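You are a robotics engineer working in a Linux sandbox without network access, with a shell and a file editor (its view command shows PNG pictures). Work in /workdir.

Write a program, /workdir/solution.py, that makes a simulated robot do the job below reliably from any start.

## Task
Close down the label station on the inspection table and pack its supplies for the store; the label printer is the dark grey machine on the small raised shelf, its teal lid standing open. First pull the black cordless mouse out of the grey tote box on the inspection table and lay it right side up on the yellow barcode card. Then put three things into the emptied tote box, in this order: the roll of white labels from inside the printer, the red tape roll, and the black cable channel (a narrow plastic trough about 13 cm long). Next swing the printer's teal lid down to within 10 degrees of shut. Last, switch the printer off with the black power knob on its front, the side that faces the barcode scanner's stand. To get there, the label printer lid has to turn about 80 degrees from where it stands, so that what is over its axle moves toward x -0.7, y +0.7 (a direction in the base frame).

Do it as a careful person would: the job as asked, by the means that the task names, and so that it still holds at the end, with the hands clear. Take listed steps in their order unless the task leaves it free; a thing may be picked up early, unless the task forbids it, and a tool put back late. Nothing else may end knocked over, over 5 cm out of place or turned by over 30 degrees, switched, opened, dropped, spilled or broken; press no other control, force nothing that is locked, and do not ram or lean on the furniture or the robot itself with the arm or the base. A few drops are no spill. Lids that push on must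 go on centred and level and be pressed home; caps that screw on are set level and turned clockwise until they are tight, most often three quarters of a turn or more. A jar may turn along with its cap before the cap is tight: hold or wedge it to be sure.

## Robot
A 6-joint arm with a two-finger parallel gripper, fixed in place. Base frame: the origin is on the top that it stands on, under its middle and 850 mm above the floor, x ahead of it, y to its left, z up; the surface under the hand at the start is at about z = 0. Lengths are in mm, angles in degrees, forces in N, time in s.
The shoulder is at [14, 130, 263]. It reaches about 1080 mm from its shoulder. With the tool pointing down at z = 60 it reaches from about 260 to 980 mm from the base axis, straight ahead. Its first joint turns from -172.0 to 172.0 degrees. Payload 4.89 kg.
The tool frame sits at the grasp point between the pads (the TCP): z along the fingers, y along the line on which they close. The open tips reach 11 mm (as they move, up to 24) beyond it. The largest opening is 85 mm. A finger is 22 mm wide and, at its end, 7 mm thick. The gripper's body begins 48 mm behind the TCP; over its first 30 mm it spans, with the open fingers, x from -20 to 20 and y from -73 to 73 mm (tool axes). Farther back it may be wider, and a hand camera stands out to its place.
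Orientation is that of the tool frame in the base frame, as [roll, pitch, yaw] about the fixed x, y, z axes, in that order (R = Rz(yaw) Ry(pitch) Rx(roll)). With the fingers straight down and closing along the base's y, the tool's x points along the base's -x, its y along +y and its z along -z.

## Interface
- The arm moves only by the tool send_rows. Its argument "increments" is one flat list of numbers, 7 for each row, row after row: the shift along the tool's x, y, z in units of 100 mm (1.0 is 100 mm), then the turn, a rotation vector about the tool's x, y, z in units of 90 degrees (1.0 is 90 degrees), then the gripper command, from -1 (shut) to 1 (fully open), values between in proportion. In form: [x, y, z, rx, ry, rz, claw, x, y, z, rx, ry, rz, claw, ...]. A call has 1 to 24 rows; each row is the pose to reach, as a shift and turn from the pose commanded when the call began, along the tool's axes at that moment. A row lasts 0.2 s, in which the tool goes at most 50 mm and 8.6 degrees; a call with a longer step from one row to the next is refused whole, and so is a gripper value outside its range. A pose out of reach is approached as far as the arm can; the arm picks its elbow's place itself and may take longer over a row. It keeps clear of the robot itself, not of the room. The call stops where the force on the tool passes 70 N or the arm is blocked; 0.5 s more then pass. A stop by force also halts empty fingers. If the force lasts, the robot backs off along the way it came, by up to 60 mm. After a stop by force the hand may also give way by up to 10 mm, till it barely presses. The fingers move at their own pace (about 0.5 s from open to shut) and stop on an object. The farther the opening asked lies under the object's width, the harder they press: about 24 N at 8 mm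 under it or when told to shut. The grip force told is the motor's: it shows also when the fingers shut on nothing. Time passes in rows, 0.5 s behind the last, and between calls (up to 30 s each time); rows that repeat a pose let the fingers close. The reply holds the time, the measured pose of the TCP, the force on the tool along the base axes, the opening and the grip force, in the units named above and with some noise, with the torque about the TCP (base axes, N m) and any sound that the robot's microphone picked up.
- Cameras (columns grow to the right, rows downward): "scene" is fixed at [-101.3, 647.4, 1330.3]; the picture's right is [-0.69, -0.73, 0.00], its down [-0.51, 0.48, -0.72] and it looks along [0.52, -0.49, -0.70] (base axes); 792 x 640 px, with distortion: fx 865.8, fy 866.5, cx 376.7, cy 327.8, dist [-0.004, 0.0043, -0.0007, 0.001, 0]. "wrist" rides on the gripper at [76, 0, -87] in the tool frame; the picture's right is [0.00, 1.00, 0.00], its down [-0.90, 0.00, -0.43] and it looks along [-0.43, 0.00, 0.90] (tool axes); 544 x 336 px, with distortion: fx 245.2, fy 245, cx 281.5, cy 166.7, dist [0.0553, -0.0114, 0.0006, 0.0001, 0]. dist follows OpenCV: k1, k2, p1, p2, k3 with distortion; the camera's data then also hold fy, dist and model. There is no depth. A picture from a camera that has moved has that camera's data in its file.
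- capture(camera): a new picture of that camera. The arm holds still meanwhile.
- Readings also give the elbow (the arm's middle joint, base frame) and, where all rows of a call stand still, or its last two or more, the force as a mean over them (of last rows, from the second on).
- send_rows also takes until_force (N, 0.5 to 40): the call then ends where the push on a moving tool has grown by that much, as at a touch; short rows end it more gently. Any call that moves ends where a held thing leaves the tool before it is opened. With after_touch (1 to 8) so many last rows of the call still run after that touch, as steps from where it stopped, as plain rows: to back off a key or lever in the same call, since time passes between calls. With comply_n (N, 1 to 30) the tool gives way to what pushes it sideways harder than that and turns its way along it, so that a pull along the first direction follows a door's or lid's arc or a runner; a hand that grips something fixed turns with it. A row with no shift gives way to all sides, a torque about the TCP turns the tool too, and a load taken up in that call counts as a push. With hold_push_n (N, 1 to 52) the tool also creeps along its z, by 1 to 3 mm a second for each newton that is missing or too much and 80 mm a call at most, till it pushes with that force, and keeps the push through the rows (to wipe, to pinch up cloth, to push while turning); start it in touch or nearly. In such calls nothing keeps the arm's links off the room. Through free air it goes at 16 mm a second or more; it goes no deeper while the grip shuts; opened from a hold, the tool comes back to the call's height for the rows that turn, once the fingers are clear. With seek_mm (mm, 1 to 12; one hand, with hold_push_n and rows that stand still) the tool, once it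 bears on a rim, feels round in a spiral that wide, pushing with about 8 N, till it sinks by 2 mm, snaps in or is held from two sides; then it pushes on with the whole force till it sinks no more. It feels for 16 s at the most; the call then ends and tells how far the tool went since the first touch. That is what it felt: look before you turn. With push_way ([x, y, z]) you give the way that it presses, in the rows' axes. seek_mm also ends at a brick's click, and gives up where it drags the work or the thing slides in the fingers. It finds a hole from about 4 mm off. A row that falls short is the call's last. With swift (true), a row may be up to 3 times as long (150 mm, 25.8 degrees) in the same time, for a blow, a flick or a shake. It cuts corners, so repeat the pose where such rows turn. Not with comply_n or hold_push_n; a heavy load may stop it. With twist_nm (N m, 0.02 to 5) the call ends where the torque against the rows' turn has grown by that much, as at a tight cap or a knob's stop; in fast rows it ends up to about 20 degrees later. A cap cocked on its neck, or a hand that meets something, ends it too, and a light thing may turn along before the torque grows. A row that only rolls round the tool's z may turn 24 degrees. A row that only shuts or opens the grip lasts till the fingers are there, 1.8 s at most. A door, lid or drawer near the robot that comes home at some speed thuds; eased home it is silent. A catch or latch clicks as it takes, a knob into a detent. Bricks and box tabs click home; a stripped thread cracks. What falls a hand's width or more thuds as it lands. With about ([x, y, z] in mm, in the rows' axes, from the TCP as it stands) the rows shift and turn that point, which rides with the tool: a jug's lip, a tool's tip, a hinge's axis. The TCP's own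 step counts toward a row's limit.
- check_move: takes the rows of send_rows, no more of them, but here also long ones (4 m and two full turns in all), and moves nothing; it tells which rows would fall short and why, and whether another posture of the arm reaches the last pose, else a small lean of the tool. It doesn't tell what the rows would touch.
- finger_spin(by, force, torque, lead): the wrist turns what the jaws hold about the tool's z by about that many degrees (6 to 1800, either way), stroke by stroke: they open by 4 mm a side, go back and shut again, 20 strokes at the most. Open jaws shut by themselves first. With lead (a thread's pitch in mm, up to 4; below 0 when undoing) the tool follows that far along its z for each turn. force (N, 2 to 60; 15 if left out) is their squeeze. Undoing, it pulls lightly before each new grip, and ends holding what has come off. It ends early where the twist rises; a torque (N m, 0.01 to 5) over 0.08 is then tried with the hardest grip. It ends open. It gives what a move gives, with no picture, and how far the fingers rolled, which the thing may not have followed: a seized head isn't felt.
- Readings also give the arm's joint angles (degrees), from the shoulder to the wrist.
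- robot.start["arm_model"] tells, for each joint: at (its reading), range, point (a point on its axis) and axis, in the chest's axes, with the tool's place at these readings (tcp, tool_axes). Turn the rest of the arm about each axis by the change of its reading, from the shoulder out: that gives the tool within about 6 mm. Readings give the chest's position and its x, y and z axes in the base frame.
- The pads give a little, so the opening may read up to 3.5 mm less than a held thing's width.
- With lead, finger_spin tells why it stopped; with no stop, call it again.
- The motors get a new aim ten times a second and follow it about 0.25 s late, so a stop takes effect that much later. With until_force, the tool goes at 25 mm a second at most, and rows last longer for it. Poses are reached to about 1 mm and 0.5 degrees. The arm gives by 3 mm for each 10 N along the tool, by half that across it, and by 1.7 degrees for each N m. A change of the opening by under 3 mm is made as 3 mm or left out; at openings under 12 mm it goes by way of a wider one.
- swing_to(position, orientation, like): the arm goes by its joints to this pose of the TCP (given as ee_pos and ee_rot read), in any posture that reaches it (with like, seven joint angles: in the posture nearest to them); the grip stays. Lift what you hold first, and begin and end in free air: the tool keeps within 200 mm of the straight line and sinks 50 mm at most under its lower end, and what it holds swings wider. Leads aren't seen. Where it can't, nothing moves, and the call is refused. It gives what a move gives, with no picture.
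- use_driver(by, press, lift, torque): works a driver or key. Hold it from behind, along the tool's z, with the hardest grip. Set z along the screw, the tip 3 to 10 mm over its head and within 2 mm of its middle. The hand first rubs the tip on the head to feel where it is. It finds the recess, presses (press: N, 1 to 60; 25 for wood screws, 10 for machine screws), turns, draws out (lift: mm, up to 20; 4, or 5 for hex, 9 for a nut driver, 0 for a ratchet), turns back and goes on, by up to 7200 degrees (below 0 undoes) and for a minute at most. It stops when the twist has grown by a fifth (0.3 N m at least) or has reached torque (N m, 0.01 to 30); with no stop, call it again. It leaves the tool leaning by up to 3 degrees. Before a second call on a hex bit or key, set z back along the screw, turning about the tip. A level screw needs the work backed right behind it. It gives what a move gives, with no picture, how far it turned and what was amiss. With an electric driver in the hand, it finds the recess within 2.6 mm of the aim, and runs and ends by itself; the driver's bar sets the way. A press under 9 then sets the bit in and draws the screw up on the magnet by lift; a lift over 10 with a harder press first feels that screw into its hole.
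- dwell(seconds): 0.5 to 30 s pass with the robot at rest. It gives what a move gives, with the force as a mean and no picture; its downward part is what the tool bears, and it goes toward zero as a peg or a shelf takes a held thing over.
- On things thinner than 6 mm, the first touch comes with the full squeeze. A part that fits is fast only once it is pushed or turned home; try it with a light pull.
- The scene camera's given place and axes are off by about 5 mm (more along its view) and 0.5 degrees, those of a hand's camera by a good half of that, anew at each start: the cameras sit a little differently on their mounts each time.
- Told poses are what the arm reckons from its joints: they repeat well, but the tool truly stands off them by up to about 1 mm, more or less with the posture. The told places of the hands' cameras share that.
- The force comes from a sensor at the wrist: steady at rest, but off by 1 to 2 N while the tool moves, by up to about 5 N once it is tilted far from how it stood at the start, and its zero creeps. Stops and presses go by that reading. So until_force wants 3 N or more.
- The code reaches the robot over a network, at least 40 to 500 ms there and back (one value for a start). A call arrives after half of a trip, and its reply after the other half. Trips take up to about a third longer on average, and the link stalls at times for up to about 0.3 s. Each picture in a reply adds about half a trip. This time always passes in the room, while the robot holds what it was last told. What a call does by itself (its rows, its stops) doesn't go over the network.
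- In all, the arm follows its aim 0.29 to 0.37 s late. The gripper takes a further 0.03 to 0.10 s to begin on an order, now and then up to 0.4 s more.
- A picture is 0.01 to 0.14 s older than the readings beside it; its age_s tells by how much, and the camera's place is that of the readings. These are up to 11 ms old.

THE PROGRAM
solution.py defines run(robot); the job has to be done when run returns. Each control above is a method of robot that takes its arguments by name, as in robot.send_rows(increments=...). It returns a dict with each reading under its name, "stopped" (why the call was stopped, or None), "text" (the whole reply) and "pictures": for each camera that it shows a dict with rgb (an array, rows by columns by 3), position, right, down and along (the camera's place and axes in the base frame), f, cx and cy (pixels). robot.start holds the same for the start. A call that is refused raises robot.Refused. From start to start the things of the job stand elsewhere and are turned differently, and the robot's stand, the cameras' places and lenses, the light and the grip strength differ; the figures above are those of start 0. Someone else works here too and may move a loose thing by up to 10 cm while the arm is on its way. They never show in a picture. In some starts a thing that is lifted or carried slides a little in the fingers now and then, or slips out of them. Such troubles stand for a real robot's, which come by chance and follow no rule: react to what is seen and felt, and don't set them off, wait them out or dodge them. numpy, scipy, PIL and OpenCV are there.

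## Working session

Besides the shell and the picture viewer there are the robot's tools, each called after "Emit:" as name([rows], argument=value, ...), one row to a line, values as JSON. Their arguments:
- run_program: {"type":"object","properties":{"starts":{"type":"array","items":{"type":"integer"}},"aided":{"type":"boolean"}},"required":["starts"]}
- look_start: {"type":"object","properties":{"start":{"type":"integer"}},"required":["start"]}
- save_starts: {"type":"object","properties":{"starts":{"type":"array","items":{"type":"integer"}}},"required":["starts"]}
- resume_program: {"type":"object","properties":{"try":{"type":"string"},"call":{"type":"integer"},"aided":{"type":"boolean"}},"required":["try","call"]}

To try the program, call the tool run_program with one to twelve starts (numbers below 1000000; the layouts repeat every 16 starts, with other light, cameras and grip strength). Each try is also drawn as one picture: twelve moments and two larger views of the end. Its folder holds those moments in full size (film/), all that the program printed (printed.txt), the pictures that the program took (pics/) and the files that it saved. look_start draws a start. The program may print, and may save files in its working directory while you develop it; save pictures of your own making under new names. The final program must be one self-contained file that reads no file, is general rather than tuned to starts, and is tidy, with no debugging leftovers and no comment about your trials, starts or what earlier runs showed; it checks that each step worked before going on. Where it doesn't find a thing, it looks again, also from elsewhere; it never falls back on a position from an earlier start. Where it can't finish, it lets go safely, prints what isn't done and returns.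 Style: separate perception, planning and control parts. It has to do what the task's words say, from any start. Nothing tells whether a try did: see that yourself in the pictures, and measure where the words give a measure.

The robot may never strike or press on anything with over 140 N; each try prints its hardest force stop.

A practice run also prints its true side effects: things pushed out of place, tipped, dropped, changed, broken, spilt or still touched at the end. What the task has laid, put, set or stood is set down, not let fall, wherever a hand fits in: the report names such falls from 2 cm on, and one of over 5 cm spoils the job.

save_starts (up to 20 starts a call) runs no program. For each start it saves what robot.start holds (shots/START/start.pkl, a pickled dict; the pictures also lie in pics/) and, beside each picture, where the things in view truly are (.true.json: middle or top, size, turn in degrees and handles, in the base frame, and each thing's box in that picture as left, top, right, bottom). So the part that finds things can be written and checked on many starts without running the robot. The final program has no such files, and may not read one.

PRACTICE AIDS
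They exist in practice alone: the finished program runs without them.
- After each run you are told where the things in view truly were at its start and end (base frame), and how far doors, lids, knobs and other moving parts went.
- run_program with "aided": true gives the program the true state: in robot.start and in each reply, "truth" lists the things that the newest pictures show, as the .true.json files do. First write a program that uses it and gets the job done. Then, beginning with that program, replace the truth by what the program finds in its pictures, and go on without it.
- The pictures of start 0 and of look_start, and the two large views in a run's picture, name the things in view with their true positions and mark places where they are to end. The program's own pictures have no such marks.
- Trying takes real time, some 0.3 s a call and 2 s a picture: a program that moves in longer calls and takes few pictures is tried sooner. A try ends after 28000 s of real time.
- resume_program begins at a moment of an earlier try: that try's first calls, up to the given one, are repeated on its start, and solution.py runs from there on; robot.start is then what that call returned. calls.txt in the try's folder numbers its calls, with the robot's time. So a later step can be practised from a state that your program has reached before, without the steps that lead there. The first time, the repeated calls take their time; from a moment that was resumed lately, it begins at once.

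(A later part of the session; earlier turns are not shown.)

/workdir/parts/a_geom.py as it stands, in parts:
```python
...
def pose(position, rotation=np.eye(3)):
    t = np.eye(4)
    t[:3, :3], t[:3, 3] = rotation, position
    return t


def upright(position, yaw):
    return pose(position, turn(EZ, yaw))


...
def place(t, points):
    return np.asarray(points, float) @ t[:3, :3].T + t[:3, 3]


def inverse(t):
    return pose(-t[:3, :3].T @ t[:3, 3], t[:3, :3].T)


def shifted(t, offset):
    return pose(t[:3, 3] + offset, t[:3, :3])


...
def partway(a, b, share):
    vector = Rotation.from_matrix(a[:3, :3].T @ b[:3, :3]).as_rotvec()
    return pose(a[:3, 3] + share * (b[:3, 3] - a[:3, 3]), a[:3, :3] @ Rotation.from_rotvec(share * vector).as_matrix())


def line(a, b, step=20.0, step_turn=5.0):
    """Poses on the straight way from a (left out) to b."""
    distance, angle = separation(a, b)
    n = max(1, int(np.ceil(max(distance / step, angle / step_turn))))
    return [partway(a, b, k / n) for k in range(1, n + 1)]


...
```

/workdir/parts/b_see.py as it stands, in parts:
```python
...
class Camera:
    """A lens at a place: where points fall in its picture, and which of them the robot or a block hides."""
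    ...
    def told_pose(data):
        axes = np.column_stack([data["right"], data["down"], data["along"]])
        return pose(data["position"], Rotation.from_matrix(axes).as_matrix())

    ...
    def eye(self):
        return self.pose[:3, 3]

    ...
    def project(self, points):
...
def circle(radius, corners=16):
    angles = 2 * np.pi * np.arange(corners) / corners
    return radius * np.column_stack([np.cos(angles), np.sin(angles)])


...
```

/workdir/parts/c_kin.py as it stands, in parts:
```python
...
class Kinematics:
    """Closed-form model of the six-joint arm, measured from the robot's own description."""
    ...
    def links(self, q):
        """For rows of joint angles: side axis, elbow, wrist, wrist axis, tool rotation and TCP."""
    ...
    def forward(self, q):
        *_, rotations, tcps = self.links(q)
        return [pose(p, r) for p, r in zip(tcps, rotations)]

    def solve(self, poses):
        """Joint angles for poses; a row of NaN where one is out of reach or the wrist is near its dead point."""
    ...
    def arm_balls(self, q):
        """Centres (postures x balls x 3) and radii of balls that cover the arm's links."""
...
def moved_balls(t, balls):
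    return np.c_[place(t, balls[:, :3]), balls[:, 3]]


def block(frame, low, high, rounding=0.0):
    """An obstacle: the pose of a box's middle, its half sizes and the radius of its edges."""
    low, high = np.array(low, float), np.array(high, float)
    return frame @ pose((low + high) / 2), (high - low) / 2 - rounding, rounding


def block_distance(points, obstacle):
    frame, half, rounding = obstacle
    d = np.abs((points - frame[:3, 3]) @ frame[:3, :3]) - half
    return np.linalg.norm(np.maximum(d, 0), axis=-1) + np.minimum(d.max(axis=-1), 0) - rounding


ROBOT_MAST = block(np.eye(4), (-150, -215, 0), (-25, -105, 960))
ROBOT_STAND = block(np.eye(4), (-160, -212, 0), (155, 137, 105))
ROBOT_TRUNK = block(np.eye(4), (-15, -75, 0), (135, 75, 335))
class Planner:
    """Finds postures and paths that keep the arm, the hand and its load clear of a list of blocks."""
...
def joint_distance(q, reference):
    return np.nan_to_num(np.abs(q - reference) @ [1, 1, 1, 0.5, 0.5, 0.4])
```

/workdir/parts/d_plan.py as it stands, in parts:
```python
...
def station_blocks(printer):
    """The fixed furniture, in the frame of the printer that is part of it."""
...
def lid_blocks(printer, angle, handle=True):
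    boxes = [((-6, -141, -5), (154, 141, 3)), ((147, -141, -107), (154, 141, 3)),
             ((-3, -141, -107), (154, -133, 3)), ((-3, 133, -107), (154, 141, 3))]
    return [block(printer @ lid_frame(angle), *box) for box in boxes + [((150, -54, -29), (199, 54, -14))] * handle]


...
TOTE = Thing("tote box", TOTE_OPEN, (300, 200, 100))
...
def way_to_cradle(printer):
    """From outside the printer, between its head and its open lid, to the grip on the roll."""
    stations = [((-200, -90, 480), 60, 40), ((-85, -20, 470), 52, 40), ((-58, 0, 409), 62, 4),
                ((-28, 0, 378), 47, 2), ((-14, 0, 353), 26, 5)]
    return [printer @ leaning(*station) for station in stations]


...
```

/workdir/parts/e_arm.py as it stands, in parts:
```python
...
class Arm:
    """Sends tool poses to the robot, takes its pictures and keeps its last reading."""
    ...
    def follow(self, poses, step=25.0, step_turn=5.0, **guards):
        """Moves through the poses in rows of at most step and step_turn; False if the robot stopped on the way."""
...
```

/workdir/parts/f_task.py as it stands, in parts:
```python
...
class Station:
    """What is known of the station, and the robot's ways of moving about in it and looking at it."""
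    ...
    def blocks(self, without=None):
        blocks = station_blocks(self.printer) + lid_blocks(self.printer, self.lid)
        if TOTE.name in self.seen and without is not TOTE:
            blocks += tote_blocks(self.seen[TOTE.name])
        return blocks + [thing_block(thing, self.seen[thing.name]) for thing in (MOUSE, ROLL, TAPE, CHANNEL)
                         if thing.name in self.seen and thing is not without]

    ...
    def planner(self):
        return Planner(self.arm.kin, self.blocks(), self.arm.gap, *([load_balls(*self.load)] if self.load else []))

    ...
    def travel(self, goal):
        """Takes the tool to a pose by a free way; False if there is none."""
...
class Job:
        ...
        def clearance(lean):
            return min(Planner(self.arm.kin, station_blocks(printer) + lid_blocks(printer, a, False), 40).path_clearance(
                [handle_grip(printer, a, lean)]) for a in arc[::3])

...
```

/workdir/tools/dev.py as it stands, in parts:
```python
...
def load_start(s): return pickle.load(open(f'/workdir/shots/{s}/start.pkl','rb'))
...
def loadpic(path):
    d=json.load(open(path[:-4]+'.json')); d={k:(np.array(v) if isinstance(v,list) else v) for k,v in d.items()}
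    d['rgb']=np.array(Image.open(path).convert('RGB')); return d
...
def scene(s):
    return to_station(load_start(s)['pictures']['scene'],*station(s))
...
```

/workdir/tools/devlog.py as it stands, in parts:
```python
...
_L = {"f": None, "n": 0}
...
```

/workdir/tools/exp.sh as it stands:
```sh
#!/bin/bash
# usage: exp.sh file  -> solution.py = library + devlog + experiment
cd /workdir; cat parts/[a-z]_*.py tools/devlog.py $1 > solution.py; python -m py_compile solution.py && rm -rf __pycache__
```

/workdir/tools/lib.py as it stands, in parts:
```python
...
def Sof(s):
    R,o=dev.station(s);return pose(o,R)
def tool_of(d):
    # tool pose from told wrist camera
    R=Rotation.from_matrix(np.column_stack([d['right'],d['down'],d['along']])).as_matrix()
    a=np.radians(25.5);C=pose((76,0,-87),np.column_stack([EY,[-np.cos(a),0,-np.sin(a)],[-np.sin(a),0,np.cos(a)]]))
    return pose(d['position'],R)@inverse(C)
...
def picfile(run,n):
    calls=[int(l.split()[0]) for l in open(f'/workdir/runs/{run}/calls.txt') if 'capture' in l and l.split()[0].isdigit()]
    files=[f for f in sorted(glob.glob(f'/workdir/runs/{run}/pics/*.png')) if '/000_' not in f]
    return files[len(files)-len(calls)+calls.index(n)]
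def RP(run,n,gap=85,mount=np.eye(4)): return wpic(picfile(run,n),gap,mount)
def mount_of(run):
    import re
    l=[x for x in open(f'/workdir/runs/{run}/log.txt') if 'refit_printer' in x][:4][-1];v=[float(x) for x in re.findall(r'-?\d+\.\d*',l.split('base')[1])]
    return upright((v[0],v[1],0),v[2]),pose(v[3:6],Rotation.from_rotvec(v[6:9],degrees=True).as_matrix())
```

Emit:
resume_program(try="007_start33", call=37)

```text
start 33: the program ran to its end; ended at 112 s after 11 calls; force stops 0; side effects: none; picture: runs/008_start33/film.png
truly, at the start (base frame, mm): cordless mouse middle [300.0, 330.0, 21.0], turned 180.0 degrees; route card middle [404.0, 6.0, 0.0], turned -108.0 degrees; label roll middle [560.0, 615.0, 324.0], turned -90.0 degrees; order 4107 tote box top [300.0, 330.0, 4.0], turned 180.0 degrees; tape roll middle [596.0, 212.0, 10.0], turned -55.0 degrees; cable channel middle [674.0, 374.0, 12.0], turned 119.0 degrees; label printer lid middle [597.0, 615.0, 493.0], turned to 85.0 degrees (shut 0.0, open 85.0); label printer power switch middle [398.0, 545.0, 240.0], turned to 90.0 degrees (shut 0.0, open 90.0)
truly, at the end (base frame, mm): label roll middle [560.0, 615.0, 324.0], turned -90.0 degrees; order 4107 tote box top [300.0, 330.0, 4.0], turned 180.0 degrees; tape roll middle [596.0, 212.0, 10.0], turned -55.0 degrees; cable channel middle [674.0, 374.0, 12.0], turned 119.0 degrees; label printer lid middle [597.0, 615.0, 493.0], turned to 85.0 degrees (shut 0.0, open 85.0); label printer power switch middle [398.0, 545.0, 240.0], turned to 90.0 degrees (shut 0.0, open 90.0)
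truly, parts that move: label printer lid turns from 0 (shut) to 85 (open) degrees: 85 at the start, 85 to 85 on the way, 85 at the end; label printer power switch turns from 0 (shut) to 90 (open) degrees: 90 at the start, 90 to 90 on the way, 90 at the end; label printer print button slides from 0 (shut) to 5 (open) mm: -0 at the start, -0 to -0 on the way, -0 at the end; grey holder clamp turns from 0 (shut) to 90 (open) degrees: 0 at the start, 0 to 0 on the way, 0 at the end; blue holder clamp turns from 0 (shut) to 90 (open) degrees: 0 at the start, 0 to 0 on the way, 0 at the end
['stopped', 'text', 't', 'ee_pos', 'ee_rot', 'contact_force', 'moment', 'finger_gap', 'grasp_force', 'joint angles', 'elbow', 'chest position', 'chest axes', 'taken', 'pictures', 'arm_model'] ['wrist']
0.5 [ 0.3 -0.5 -0.5] [-0.07  0.06 -0.1  -0.21  0.04  0.17] ] None
0.65 [-0.3  0.2 -0.1] [-0.03 -0.02  0.1   0.24 -0.18 -0.27] ] None
0.75 [ 0.2  0.  -0.1] [ 0.11  0.09 -0.28 -0.4   0.23  0.11] ] None
0.82 [ 0.1 -0.3  0.3] [-0.05 -0.07  0.18  0.36 -0.03  0.32] ] None
0.88 [-0.5  0.1  0.1] [-0.07 -0.03 -0.04 -0.18 -0.2  -0.15] ] None
0.94 [-3.   2.  -1.4] [ 0.21 -0.    0.16  0.08  0.03 -0.1 ] hardest press of base, trunk or arm so far: 31 N None
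1.0 [-15.   -5.3  -4. ] [ 0.69 -1.5   2.97  1.14  0.46  0.27] hardest press of base, trunk or arm so far: 72 N stopped in row 4: the arm was blocked (forearm on something outside); the commanded pose is now the measured one
t: 109.5
ee_pos: [531.0, 609.7, 349.0]
ee_rot: [-175.4, -26.1, 0.5]
contact_force: [1.0, 0.3, -2.3]
mean force: [0.42, 0.84, -1.98]
moment: [-0.02, 0.04, 0.0]
finger_gap: 82.1
grasp_force: 0.1
joint angles: [47.1, 29.6, 0.0, 75.9, 127.3, 105.3, -137.4]
elbow: [198.0, 158.1, 633.0]
joints allow a turn about the tool's z of: [310.0, -30.0]
the forearm leant on something, up to 72 N
chest position: [-0.1, 0.0, 263.1]
chest axes: [[1.0, 0.0, 0.0], [0.0, 1.0, 0.0], [0.0, 0.0, 1.0]]
hardest press of base, trunk or arm so far: 72 N
stops so far: 1
stopped in row 4: the arm was blocked (forearm on something outside); the commanded pose is now the measured one
```

```bash
cd /workdir; ls runs/008_start33/pics; python - <<'E'
import sys;sys.path.insert(0,'/workdir/tools')
from lib import *
f=sorted(glob.glob('runs/008_start33/pics/*scene.png'))[-1];d=dev.loadpic(f)
S=Sof(1);kin=Kinematics(dev.load_start(1));q=np.array([47.1,29.6,75.9,127.3,105.3,-137.4]);a,r=kin.arm_balls(q)
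p=Camera(d,Camera.told_pose(d),np.zeros((0,4)));sc=3
im=cv2.resize((255*(d['rgb']/255.)**.7).astype(np.uint8),None,fx=sc,fy=sc,interpolation=cv2.INTER_CUBIC);im0=im.copy()
for c,rr in zip(a[0],r):
    uv=p.project(c);cv2.circle(im,tuple(((uv+.5)*sc).astype(int).tolist()),int(sc*rr*p.focal[0]/np.linalg.norm(c-p.eye)),(0,255,0),1)
import itertools
for fr,h,ro in lid_blocks(S,85)+station_blocks(S)[:4]:
    C=np.array(list(itertools.product((-1,1),repeat=3)));P=p.project(place(fr,C*h))
    for i in range(8):
        for j in range(i):
            if np.abs(C[i]-C[j]).sum()==2: cv2.line(im,tuple(((P[i]+.5)*sc).astype(int).tolist()),tuple(((P[j]+.5)*sc).astype(int).tolist()),(255,0,255),1)
uv=(p.project(a[0][22])*sc).astype(int);sl=np.s_[max(0,uv[1]-330):uv[1]+400,max(0,uv[0]-450):uv[0]+350]
cv2.imwrite('view/a.png',np.hstack([im0[sl],im[sl]])[...,::-1])
W=way_to_cradle(S);q=kin.solve(partway(W[3],W[4],.91));a,r=kin.arm_balls(q);print(q,np.c_[np.arange(32),place(inverse(S),a[0]).round(),r][16:])
print(kin.fore_side,kin.wrist_side,kin.upper_side,kin.offset,kin.hand,kin.upper,kin.fore)
E
```

```text
051_wrist.json
051_wrist.png
062_scene.json
062_scene.png
063_wrist.json
063_wrist.pngTraceback (most recent call last):
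  File "<stdin>", line 17, in <module>
    res = self.concatenate(tuple(objs), axis=axis)
ValueError: all the input array dimensions except for the concatenation axis must match exactly, but along dimension 0, the array at index 0 has size 32 and the array at index 1 has size 33
```

View /workdir/view/a.png

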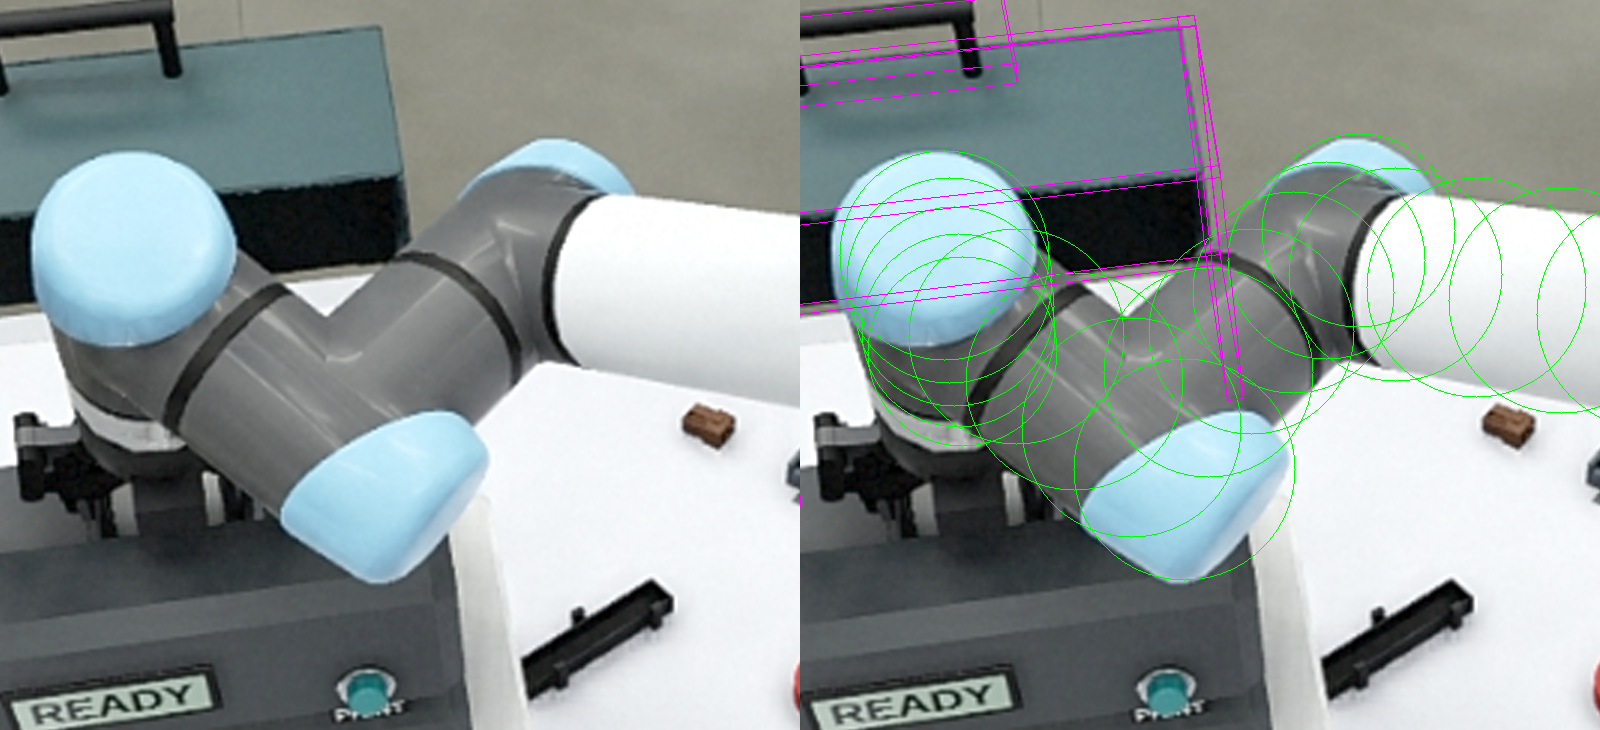

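```bash
cd /workdir; python - <<'E'
import sys;sys.path.insert(0,'/workdir/tools')
from lib import *
S=Sof(1);kin=Kinematics(dev.load_start(1));W=way_to_cradle(S);iS=inverse(S)
print(np.round([kin.fore_side,kin.wrist_side,kin.upper_side,kin.offset,kin.hand,kin.upper,kin.fore],1))
bl=station_blocks(S)+lid_blocks(S,85)
for name,q in (('k.88',kin.solve(partway(W[3],W[4],.88))),('k.94+err',kin.solve(partway(W[3],W[4],.94))+[0.21,0,0.16,0.08,0.03,-0.1]),('k1+err',np.array([[47.1,29.6,75.9,127.3,105.3,-137.4]])),('run',kin.solve(shifted(W[4],(-6.1,4.1-.5,-3.6))))):
    side,elbow,wrist,axis,R,tcp=kin.links(q);a,r=kin.arm_balls(q)
    print(name,q.round(1),'wrist',place(iS,wrist).round(),'elbow',place(iS,elbow).round())
    D=np.array([block_distance(a[0],b) for b in bl]);print('   ',[(k,int(D[:,k].argmin()),round(D[:,k].min())) for k in range(17,33)])
E
```

```text
[  7.  134.1 138.  100.  242.1 425.  392. ]
k.88 [[  47.1   30.7   74.2  128.5  107.1 -137.6]] wrist [[ -95. -178.  528.]] elbow [[-353. -456.  629.]]
    [(17, 17, 143), (18, 19, 103), (19, 19, 64), (20, 19, 66), (21, 19, 77), (22, 19, 97), (23, 17, 119), (24, 0, 149), (25, 0, 130), (26, 0, 111), (27, 0, 94), (28, 0, 78), (29, 0, 83), (30, 17, 79), (31, 17, 67), (32, 17, 62)]
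k.94+err [[  47.    30.9   73.7  127.4  106.  -137.7]] wrist [[ -93. -178.  529.]] elbow [[-351. -455.  628.]]
    [(17, 17, 142), (18, 17, 101), (19, 17, 63), (20, 19, 64), (21, 19, 75), (22, 19, 95), (23, 17, 117), (24, 0, 148), (25, 0, 130), (26, 0, 111), (27, 0, 95), (28, 0, 80), (29, 0, 84), (30, 17, 76), (31, 17, 65), (32, 17, 60)]
k1+err [[  47.1   29.6   75.9  127.3  105.3 -137.4]] wrist [[-100. -184.  528.]] elbow [[-357. -461.  633.]]
    [(17, 17, 151), (18, 17, 111), (19, 19, 72), (20, 19, 74), (21, 17, 84), (22, 17, 103), (23, 17, 125), (24, 0, 155), (25, 0, 137), (26, 0, 116), (27, 0, 99), (28, 0, 82), (29, 0, 85), (30, 17, 84), (31, 17, 74), (32, 17, 70)]
run [[  47.    31.1   73.4  126.5  105.1 -137.1]] wrist [[ -91. -177.  529.]] elbow [[-350. -454.  627.]]
    [(17, 19, 140), (18, 19, 99), (19, 19, 61), (20, 17, 62), (21, 17, 73), (22, 19, 94), (23, 17, 115), (24, 0, 147), (25, 0, 129), (26, 0, 109), (27, 0, 94), (28, 0, 80), (29, 0, 84), (30, 17, 75), (31, 17, 64), (32, 17, 61)]
```

```bash
cd /workdir; python - <<'E'
import sys;sys.path.insert(0,'/workdir/tools')
from lib import *
import itertools
def wire(im,p,blocks,sc,col=(255,0,255)):
    for fr,h,ro in blocks:
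        C=np.array(list(itertools.product((-1,1),repeat=3)));P=p.project(place(fr,C*(h+ro)))
        for i in range(8):
            for j in range(i):
                if np.abs(C[i]-C[j]).sum()==2: cv2.line(im,tuple(((P[i]+.5)*sc).astype(int).tolist()),tuple(((P[j]+.5)*sc).astype(int).tolist()),col,1)
ims=[]
for run,n,s in (('007_start33',37,1),('007_start32',37,0),('007_start33',145,1),('007_start33',155,1)):
    S,M=mount_of(run);p=RP(run,n,82,M);sc=4
    im=cv2.resize((255*(p.rgb/255.)**.5).astype(np.uint8),None,fx=sc,fy=sc,interpolation=cv2.INTER_CUBIC)
    wire(im,p,[block(S,(-30,33,285),(30,39,330)),block(S,(-30,-39,285),(30,-33,330))],sc)
    c=(p.project(place(S,(0,0,310)))*sc).astype(int);im=cv2.copyMakeBorder(im,400,400,400,400,0);ims.append(im[c[1]+400-290:c[1]+400+290,c[0]:c[0]+800])
cv2.imwrite('view/a.png',np.vstack([np.hstack(ims[:2]),np.hstack(ims[2:])])[...,::-1])
E
```

```text
(no output)
```

View /workdir/view/a.png

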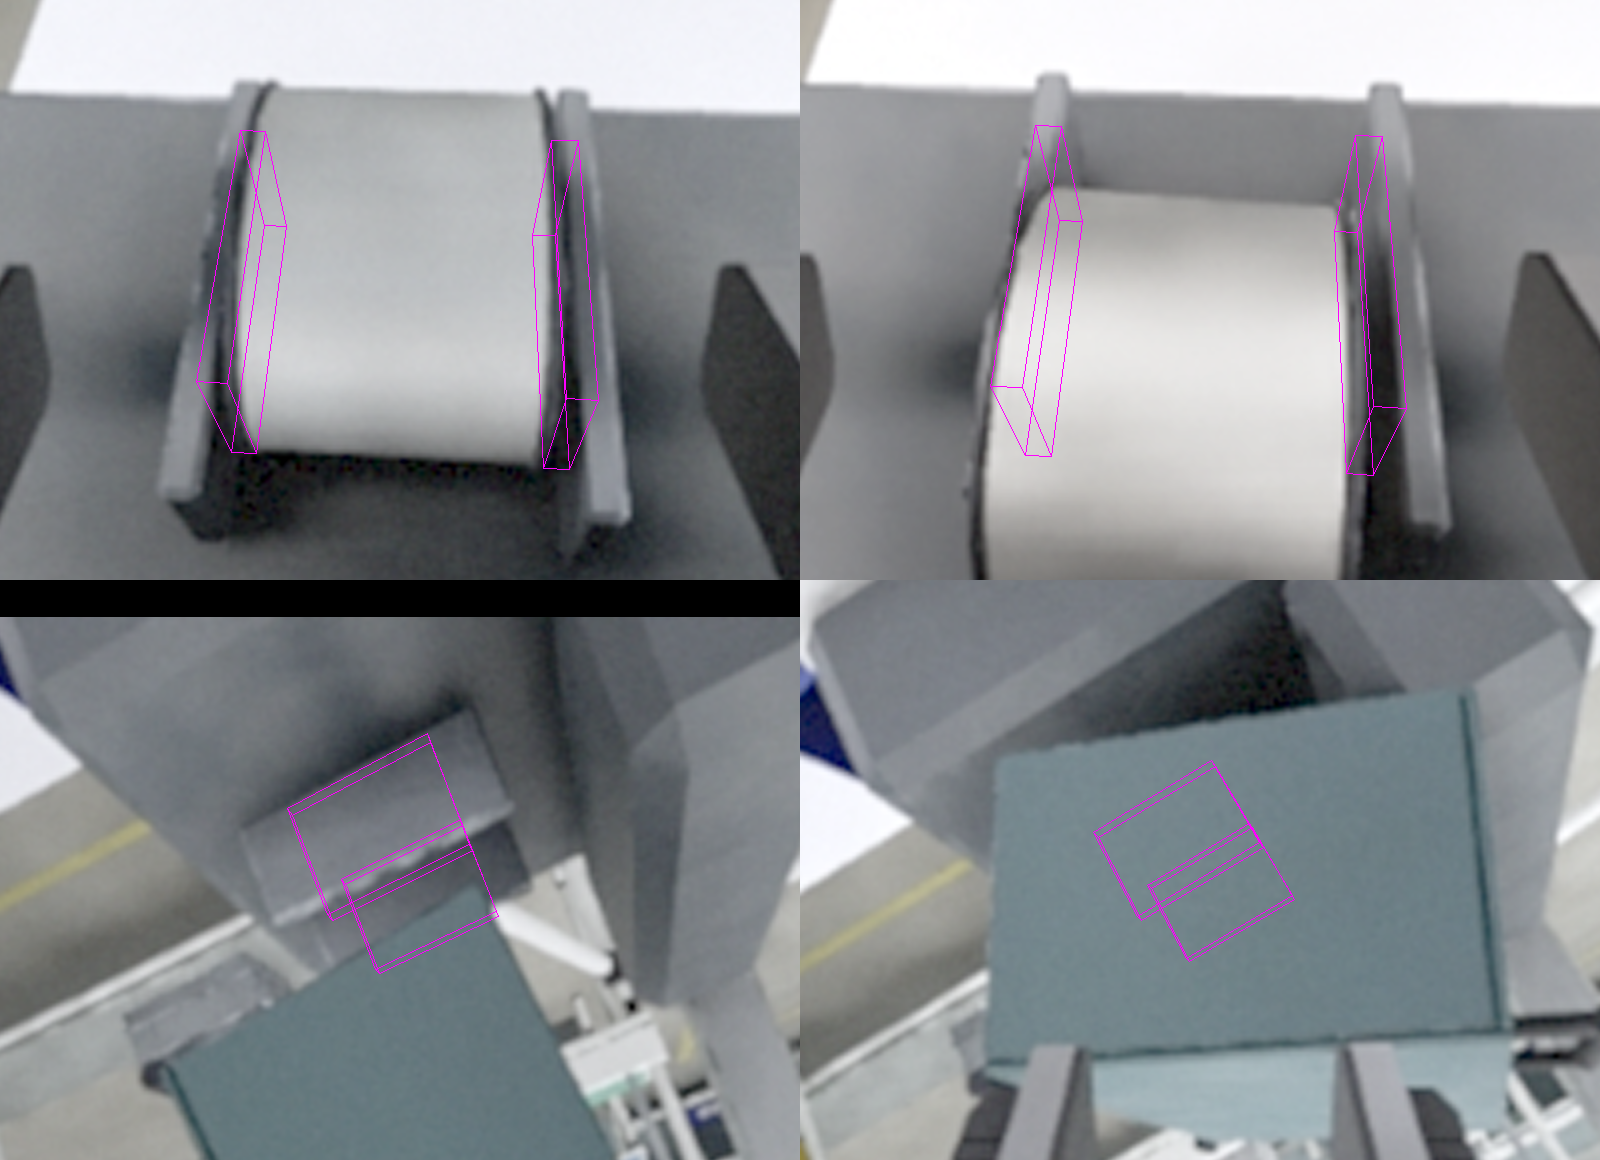

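```bash
cd /workdir; python - <<'E'
import sys;sys.path.insert(0,'/workdir/tools')
from lib import *
from scipy.optimize import least_squares
obs=[]
def add(run,n,ox,oy,items):
    S,M=mount_of(run);p=RP(run,n,82,M);c=(p.project(place(S,(0,0,310)))*4).astype(int)
    for f,(x,y) in items: obs.append((p,S,f,(np.array([x-ox+c[0]-400,y-oy+c[1]-290]))/4-.5))
L=lambda i,s,j,k:(lambda x:(x[i],s*x[j],x[k]))
add('007_start33',37,0,0,[(L(1,1,3,4),(235,84)),(L(0,1,3,4),(160,494)),(L(0,1,2,4),(200,497)),(L(1,-1,2,4),(560,91)),(L(1,-1,3,4),(586,92)),(L(0,-1,2,4),(590,519)),(L(0,-1,3,4),(630,521))])
add('007_start32',37,800,0,[(L(1,1,3,4),(1038,75)),(L(1,1,2,4),(1066,76)),(L(1,-1,2,4),(1372,86)),(L(1,-1,3,4),(1399,87)),(L(0,-1,2,4),(1410,528)),(L(0,-1,3,4),(1450,530))])
add('007_start33',145,0,580,[(L(1,-1,3,4),(273,920)),(L(0,-1,3,4),(513,803)),(L(1,-1,3,5),(243,830)),(L(0,-1,3,5),(470,708))])
r=least_squares(lambda x:np.concatenate([p.project(place(S,f(x)))-uv for p,S,f,uv in obs]),[-50,50,35,41,330,285]);print(r.x.round(1),r.fun.round(1))
E
```

```text
[-49.5  48.6  37.1  44.  324.2 287.3] [-0.2 -0.4 -0.4 -0.1 -1.4 -0.5  0.6 -0.   1.2 -0.1  0.5 -0.6  0.1 -0.5 -2.1 -0.1 -2.1 -0.1 -1.6 -0.3 -1.  -0.4 -2.5  0.5 -2.5  0.7  0.8 -0.6 -0.6 -1.  -0.  -0.   1.2 -0.4]
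```

```bash
cd /workdir; cat > /tmp/e2.py <<'E'

def run(robot):
    _L["f"] = open("log.txt", "w")
    st = Station(robot); arm = st.arm; kin = arm.kin
    st.printer = S = upright((560, 615, 0), 0)
    st.seen[TOTE.name] = S @ pose((-260, -285, 0))
    rng = np.random.default_rng(1); bl = st.blocks()
    R = Rotation.random(60000, random_state=1).as_matrix(); R = R[R[:, 2, 2] < 0.3]
    for group, wanted in (((24,), None), ((28,), None), ((19,), None), ((26, 27), None), ((29, 30), None), ((32,), None)):
        T = np.tile(np.eye(4), (len(R), 1, 1)); T[:, :3, :3] = R; T[:, :3, 3] = place(S, (20, -330, 400))
        target = place(S, (20, -138 - 45, 470))
        for _ in range(5):
            q = kin.solve(T); ok = ~np.isnan(q[:, 0]); T, q = T[ok], q[ok]
            T[:, :3, 3] += target - kin.arm_balls(q)[0][:, group[0]]
        q = kin.solve(T); ok = ~np.isnan(q[:, 0]); T, q = T[ok], q[ok]
        a, r = kin.arm_balls(q); P = st.planner()
        C = np.concatenate([a, T[:, None, :3, 3] + P.hand[:, :3] @ T[:, :3, :3].transpose(0, 2, 1)], axis=1); rr = np.r_[r, P.hand[:, 3]]
        rr[11:21] += 20 * (19 not in group)
        D = np.min([block_distance(C, b) for b in bl], axis=0) - rr
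        other = np.delete(D, [k for k in range(len(rr)) if min(abs(k - g) for g in group) <= (1 if len(group) > 1 or group[0] == 32 else 0)], axis=1).min(axis=1)
        score = np.minimum(other - D[:, group[0]], 18) - 0.01 * joint_distance(q, arm.joints)
        for k in np.argsort(-score)[:10]:
            out = shifted(T[k], -45 * S[:3, 1])
            if st.travel(out): break
        else:
            print(group, "no route"); continue
        for d in range(27, -10, -3):
            arm.follow([shifted(T[k], -d * S[:3, 1])] * 2, 10)
            t = arm.reading["text"]; F = np.linalg.norm(arm.reading["contact_force"])
            if "leant" in t or F > 9: break
        a, r = kin.arm_balls(arm.joints); Dn = np.min([block_distance(a[0], b) for b in bl], axis=0) - 0
        print(group, d, [l for l in t.split("\n") if "leant" in l], round(F), arm.joints, "centre dist (+3 to true wall)", [(int(j), round(Dn[j])) for j in np.argsort(Dn)[:5]])
        arm.follow([out], 10)
E
tools/exp.sh /tmp/e2.py
```

```text
(no output)
```

Emit:
resume_program(try="007_start33", call=3)

```text
start 33: the program ran to its end; ended at 140 s after 71 calls; force stops 0; side effects: none; picture: runs/009_start33/film.png
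truly, at the start (base frame, mm): cordless mouse middle [300.0, 330.0, 21.0], turned 180.0 degrees; route card middle [404.0, 6.0, 0.0], turned -108.0 degrees; label roll middle [560.0, 615.0, 324.0], turned -90.0 degrees; order 4107 tote box top [300.0, 330.0, 4.0], turned 180.0 degrees; tape roll middle [596.0, 212.0, 10.0], turned -55.0 degrees; cable channel middle [674.0, 374.0, 12.0], turned 119.0 degrees; label printer lid middle [597.0, 615.0, 493.0], turned to 85.0 degrees (shut 0.0, open 85.0); label printer power switch middle [398.0, 545.0, 240.0], turned to 90.0 degrees (shut 0.0, open 90.0)
truly, at the end (base frame, mm): cordless mouse middle [300.0, 330.0, 21.0], turned 180.0 degrees; route card middle [404.0, 6.0, 0.0], turned -108.0 degrees; label roll middle [560.0, 615.0, 324.0], turned -90.0 degrees; order 4107 tote box top [300.0, 330.0, 4.0], turned 180.0 degrees; tape roll middle [596.0, 212.0, 10.0], turned -55.0 degrees; cable channel middle [674.0, 374.0, 12.0], turned 119.0 degrees; label printer lid middle [596.0, 615.0, 493.0], turned to 84.9 degrees (shut 0.0, open 85.0); label printer power switch middle [398.0, 545.0, 240.0], turned to 90.0 degrees (shut 0.0, open 90.0); label printer print button middle [403.0, 525.0, 315.0], slid to -0.0 (shut 0.0, open 5.0); connector housing middle [870.0, 250.0, 11.0], turned -133.0 degrees; harness connector middle [800.0, 170.0, 17.0], turned 45.0 degrees; parts bin middle [620.0, 650.0, 55.0], turned -80.0 degrees
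truly, parts that move: label printer lid turns from 0 (shut) to 85 (open) degrees: 85 at the start, 84.9 to 85 on the way, 84.9 at the end; label printer power switch turns from 0 (shut) to 90 (open) degrees: 90 at the start, 90 to 90 on the way, 90 at the end; label printer print button slides from 0 (shut) to 5 (open) mm: -0 at the start, -0 to -0 on the way, -0 at the end; grey holder clamp turns from 0 (shut) to 90 (open) degrees: 0 at the start, 0 to 0 on the way, 0 at the end
(24,) -3 ['the forearm leant on something, up to 45 N'] 6 [  28.3   40.4   68.5  -44.    18.8 -126.5] centre dist (+3 to true wall) [(24, 40), (25, 52), (26, 64), (32, 72), (27, 78)]
(28,) -3 ['the wrist leant on something, up to 7 N'] 6 [  27.3   31.4   68.5   29.3  123.7 -119.6] centre dist (+3 to true wall) [(28, 39), (29, 59), (27, 66), (26, 71), (25, 77)]
(19,) no route
(26, 27) -3 ['the wrist leant on something, up to 35 N'] 5 [  28.3   43.8   66.2  198.   121.3 -102.3] centre dist (+3 to true wall) [(28, 39), (29, 40), (27, 41), (26, 41), (30, 41)]
(29, 30) -9 [] 5 [  24.6   28.5   83.1  144.8  146.5 -104.4] centre dist (+3 to true wall) [(28, 66), (29, 79), (27, 93), (30, 95), (26, 104)]
(32,) -9 [] 15 [  30.7   31.4   89.2  174.6  112.8 -139.6] centre dist (+3 to true wall) [(32, 40), (31, 41), (30, 42), (29, 44), (28, 48)]
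```

```bash
cd /workdir; python - <<'E'
import sys;sys.path.insert(0,'/workdir/tools')
from lib import *
S=Sof(1);kin=Kinematics(dev.load_start(1))
def selfd(q):
    P=Planner(kin,[],68);T=kin.forward(q)[0];a,r=kin.arm_balls(q);B=np.vstack([np.c_[a[0],r],moved_balls(T,P.hand)])
    out=[]
    for name,links,first in (('upper',slice(0,7),19),('fore',slice(11,19),28)):
        D=np.linalg.norm(B[links,None,:3]-B[None,first:,:3],axis=2)-B[links,None,3]-B[None,first:,3];i,j=np.unravel_index(D.argmin(),D.shape);out.append((name,int(i+links.start),int(j+first),round(D.min())))
    for name,b,first in (('mast',ROBOT_MAST,0),('stand',ROBOT_STAND,7),('trunk',ROBOT_TRUNK,17)):
        D=block_distance(B[first:,:3],b)-B[first:,3];out.append((name,int(D.argmin()+first),round(D.min())))
    return out
d=dev.loadpic(picfile('007_start33',78));T=tool_of(d);q=kin.solve(T)[0];print(q.round(),selfd(q))
print(selfd(np.array([24.6,28.5,83.1,144.8,146.5,-104.4])))
E
grep "_send" runs/009_start33/log.txt | awk '{print $1,$4,$6,$7,$8}' | sed -n 44,62p
```

```text
[-47. -20. 143.  76.  62.  20.] [('upper', 0, 46, 74), ('fore', 18, 28, 94), ('mast', 14, 95), ('stand', 53, 152), ('trunk', 20, 93)]
[('upper', 6, 24, 288), ('fore', 18, 32, 68), ('mast', 0, 197), ('stand', 8, 467), ('trunk', 17, 390)]
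[44] n=11 err=87.2 F=[-2.6, 0.8,
[45] n=11 err=86.0 F=[-2.6, 1.3,
[46] n=11 err=84.8 F=[-2.9, 0.9,
[47] n=11 err=83.8 F=[-3.1, 0.9,
[48] n=11 err=82.7 F=[-3.0, 1.1,
[49] n=11 err=82.0 F=[-2.6, 1.0,
[50] n=11 err=81.1 F=[-2.9, 0.8,
[51] n=11 err=80.5 F=[-3.0, 0.8,
[52] n=10 err=80.0 F=[-2.8, 0.9,
[53] n=10 err=79.6 F=[-3.0, 1.1,
[54] n=10 err=79.3 F=[-2.6, 1.3,
[55] n=10 err=79.1 F=[-2.9, 0.9,
[56] n=11 err=98.0 F=[-3.0, 0.7,
[57] n=10 err=0.7 F=[0.2, 0.8,
[58] n=4 err=0.8 F=[0.1, 1.0,
[59] n=3 err=0.6 F=[0.5, 0.7,
[60] n=3 err=0.4 F=[0.8, 0.2,
[61] n=3 err=0.4 F=[0.0, 0.6,
[62] n=3 err=0.4 F=[-0.2, 0.7,
```

```bash
cd /workdir; sed -n 34,46p runs/009_start33/log.txt | cut -c1-220;  sed -n 55,58p runs/009_start33/log.txt | cut -c1-220; grep -n "^\[7[5-8]\]" runs/007_start33/log.txt | cut -c1-200; python - <<'E'
import sys;sys.path.insert(0,'/workdir/tools')
from lib import *
st=dev.load_start(1);print(st['arm_model']['range']);print(Kinematics(st).limits)
E
```

```text
[27] travel NO ROUTE (-112.5,-315.5,307.4|-10,t74) 0.0s
[27] travel NO ROUTE (-65.8,-329.4,324.1|2,t78) 0.0s
[27] travel NO ROUTE (-92.0,-330.2,324.8|-1,t78) 0.0s
[27] travel NO ROUTE (-112.3,-316.6,308.7|-5,t74) 0.0s
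[27] travel NO ROUTE (-106.3,-324.3,317.9|-3,t77) 0.0s
[27] travel NO ROUTE (-75.9,-334.7,331.6|1,t80) 0.0s
[27] travel NO ROUTE (-66.6,-311.2,300.1|-0,t71) 0.0s
[27] travel NO ROUTE (-79.1,-332.6,328.1|-1,t79) 0.0s
[27] travel NO ROUTE (-83.9,-323.7,315.1|2,t76) 0.0s
[28] _send t=77 n=24  (278.8,-242.6,461.0|-83,t63) err=3.4 F=[-0.6, 1.2, -4.6] gap=85.1   0.0s
[29] _send t=79 n=7  (263.4,-239.2,527.9|-93,t89) err=0.9 F=[-1.1, -0.1, -5.5] gap=85.1   0.0s
[30] _send t=81 n=4  (264.0,-222.3,528.3|-93,t89) err=1.0 F=[-0.7, -0.4, -5.1] gap=85.1   0.0s
[31] _send t=82 n=3  (263.1,-217.9,529.3|-92,t88) err=1.0 F=[-0.2, -0.6, -5.1] gap=85.1   0.0s
[40] _send t=94 n=3  (264.4,-193.6,528.5|-92,t88) err=2.2 F=[-1.0, -0.1, -5.3] gap=85.1   0.0s
[41] _send t=96 n=6  (262.3,-237.6,528.8|-92,t88) err=2.3 F=[-1.3, 0.0, -5.1] gap=85.1   0.0s
[42] _send t=102 n=17  (186.1,-374.7,435.9|-89,t63) err=97.8 F=[-2.9, 1.1, -3.9] gap=85.1   0.0s
[43] _send t=103 n=11  (186.3,-374.4,435.7|-89,t63) err=88.5 F=[-2.9, 1.1, -3.5] gap=85.1   0.0s
123:[75] _send t=214 n=8  (37.5,-402.2,155.9|-150,t10) err=0.7 F=[-0.9, -0.5, -0.7] gap=67.6   0.0s
124:[76] _send t=221 n=24  (-231.9,-534.2,225.9|124,t47) err=1.3 F=[2.3, -2.5, 0.0] gap=67.6   0.0s
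125:[77] _send t=222 n=10  (-254.6,-513.6,229.1|103,t53) err=15.7 F=[2.7, -2.3, -0.2] gap=67.6   0.0s
126:[78] picture wrist eye (-256.0,-537.1,342.5|10,t27) 0.0s
127:[78] sightings tote box (-259.1,-285.3,0.0|0,t0)0.89/0.8 (-259.1,-283.6,0.0|-0,t0)0.87/0.8 (-262.3,-280.3,0.0|-5,t0)0.86/0.8 1.3s
[[-170.0, 170.0], [-95.0, 112.0], [0.0, 0.0], [2.0, 164.0], [-66.0, 273.0], [-170.0, 170.0], [-175.0, 175.0]]
[[-166.  166.]
 [ -91.  108.]
 [  14.  160.]
 [ -62.  269.]
 [-166.  166.]
 [-171.  171.]]
```

```bash
cd /workdir; cat > /tmp/e3.py <<'E'

def run(robot):
    import pickle
    _L["f"] = open("log.txt", "w")
    arm = Arm(robot); kin = arm.kin; rng = np.random.default_rng(0); P = Planner(kin, [], 60); out = []
    def check(q):
        qs = np.linspace(arm.joints, q, 13)[1:]; rows = []
        for step in (inverse(arm.tool) @ t for t in kin.forward(qs)):
            rows += [*step[:3, 3] / 100, *Rotation.from_matrix(step[:3, :3]).as_rotvec(degrees=True) / 90, 0.4]
        try: return qs, robot.check_move(increments=[float(v) for v in rows])
        except robot.Refused as e: return qs, {"text": "REFUSED " + str(e)}
    print(arm.joints)
    r = check(np.array([-50, -22, 145, 76, 62, 20]))[1]; print(list(r), r["text"][:900])
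    n = 0
    while n < 250:
        q = rng.uniform([-70, -35, 30, 20, 20, -160], [70, 70, 158, 230, 160, 160]); T = kin.forward(q)[0]
        if T[2, 2] > 0 or T[2, 3] > 650 or P.clearance(np.linspace(arm.joints, q, 25)).min() < 15: continue
        n += 1; qs, r = check(q); out.append((qs, r["text"]))
    pickle.dump(out, open("checks.pkl", "wb"))
E
tools/exp.sh /tmp/e3.py
```

```text
(no output)
```

Emit:
resume_program(try="007_start33", call=3)

```text
start 33: the program ran to its end; ended at 34 s after 251 calls; force stops 0; side effects: none; picture: runs/010_start33/film.png
truly, at the start (base frame, mm): cordless mouse middle [300.0, 330.0, 21.0], turned 180.0 degrees; route card middle [404.0, 6.0, 0.0], turned -108.0 degrees; label roll middle [560.0, 615.0, 324.0], turned -90.0 degrees; order 4107 tote box top [300.0, 330.0, 4.0], turned 180.0 degrees; tape roll middle [596.0, 212.0, 10.0], turned -55.0 degrees; cable channel middle [674.0, 374.0, 12.0], turned 119.0 degrees; label printer lid middle [597.0, 615.0, 493.0], turned to 85.0 degrees (shut 0.0, open 85.0); label printer power switch middle [398.0, 545.0, 240.0], turned to 90.0 degrees (shut 0.0, open 90.0)
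truly, at the end (base frame, mm): cordless mouse middle [300.0, 330.0, 21.0], turned 180.0 degrees; route card middle [404.0, 6.0, 0.0], turned -108.0 degrees; label roll middle [560.0, 615.0, 324.0], turned -90.0 degrees; tape roll middle [596.0, 212.0, 10.0], turned -55.0 degrees; cable channel middle [674.0, 374.0, 12.0], turned 119.0 degrees; label printer lid middle [597.0, 615.0, 493.0], turned to 85.0 degrees (shut 0.0, open 85.0); label printer power switch middle [398.0, 545.0, 240.0], turned to 90.0 degrees (shut 0.0, open 90.0); label printer print button middle [403.0, 525.0, 315.0], slid to -0.0 (shut 0.0, open 5.0); barcode scanner middle [108.0, 664.0, 194.0], turned -125.0 degrees; tote box middle [300.0, 330.0, 50.0], turned 180.0 degrees; scanner cord middle [2.0, 606.0, 10.0]
truly, parts that move: label printer lid turns from 0 (shut) to 85 (open) degrees: 85 at the start, 85 to 85 on the way, 85 at the end; label printer power switch turns from 0 (shut) to 90 (open) degrees: 90 at the start, 90 to 90 on the way, 90 at the end; label printer print button slides from 0 (shut) to 5 (open) mm: -0 at the start, -0 to -0 on the way, -0 at the end
[ 79.9   4.8 132.6 194.6 134.3 -88.8]
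['stopped', 'text', 'would fall short', 'pictures'] would fall short: row 10, 12 (row 10: the arm would meet the robot's body; short by 14.0 mm and 269.0 degrees; no clear posture reaches the last pose from here; it does with the tool turned by [-2.0, 9.0, 12.0] degrees about the base axes)
```

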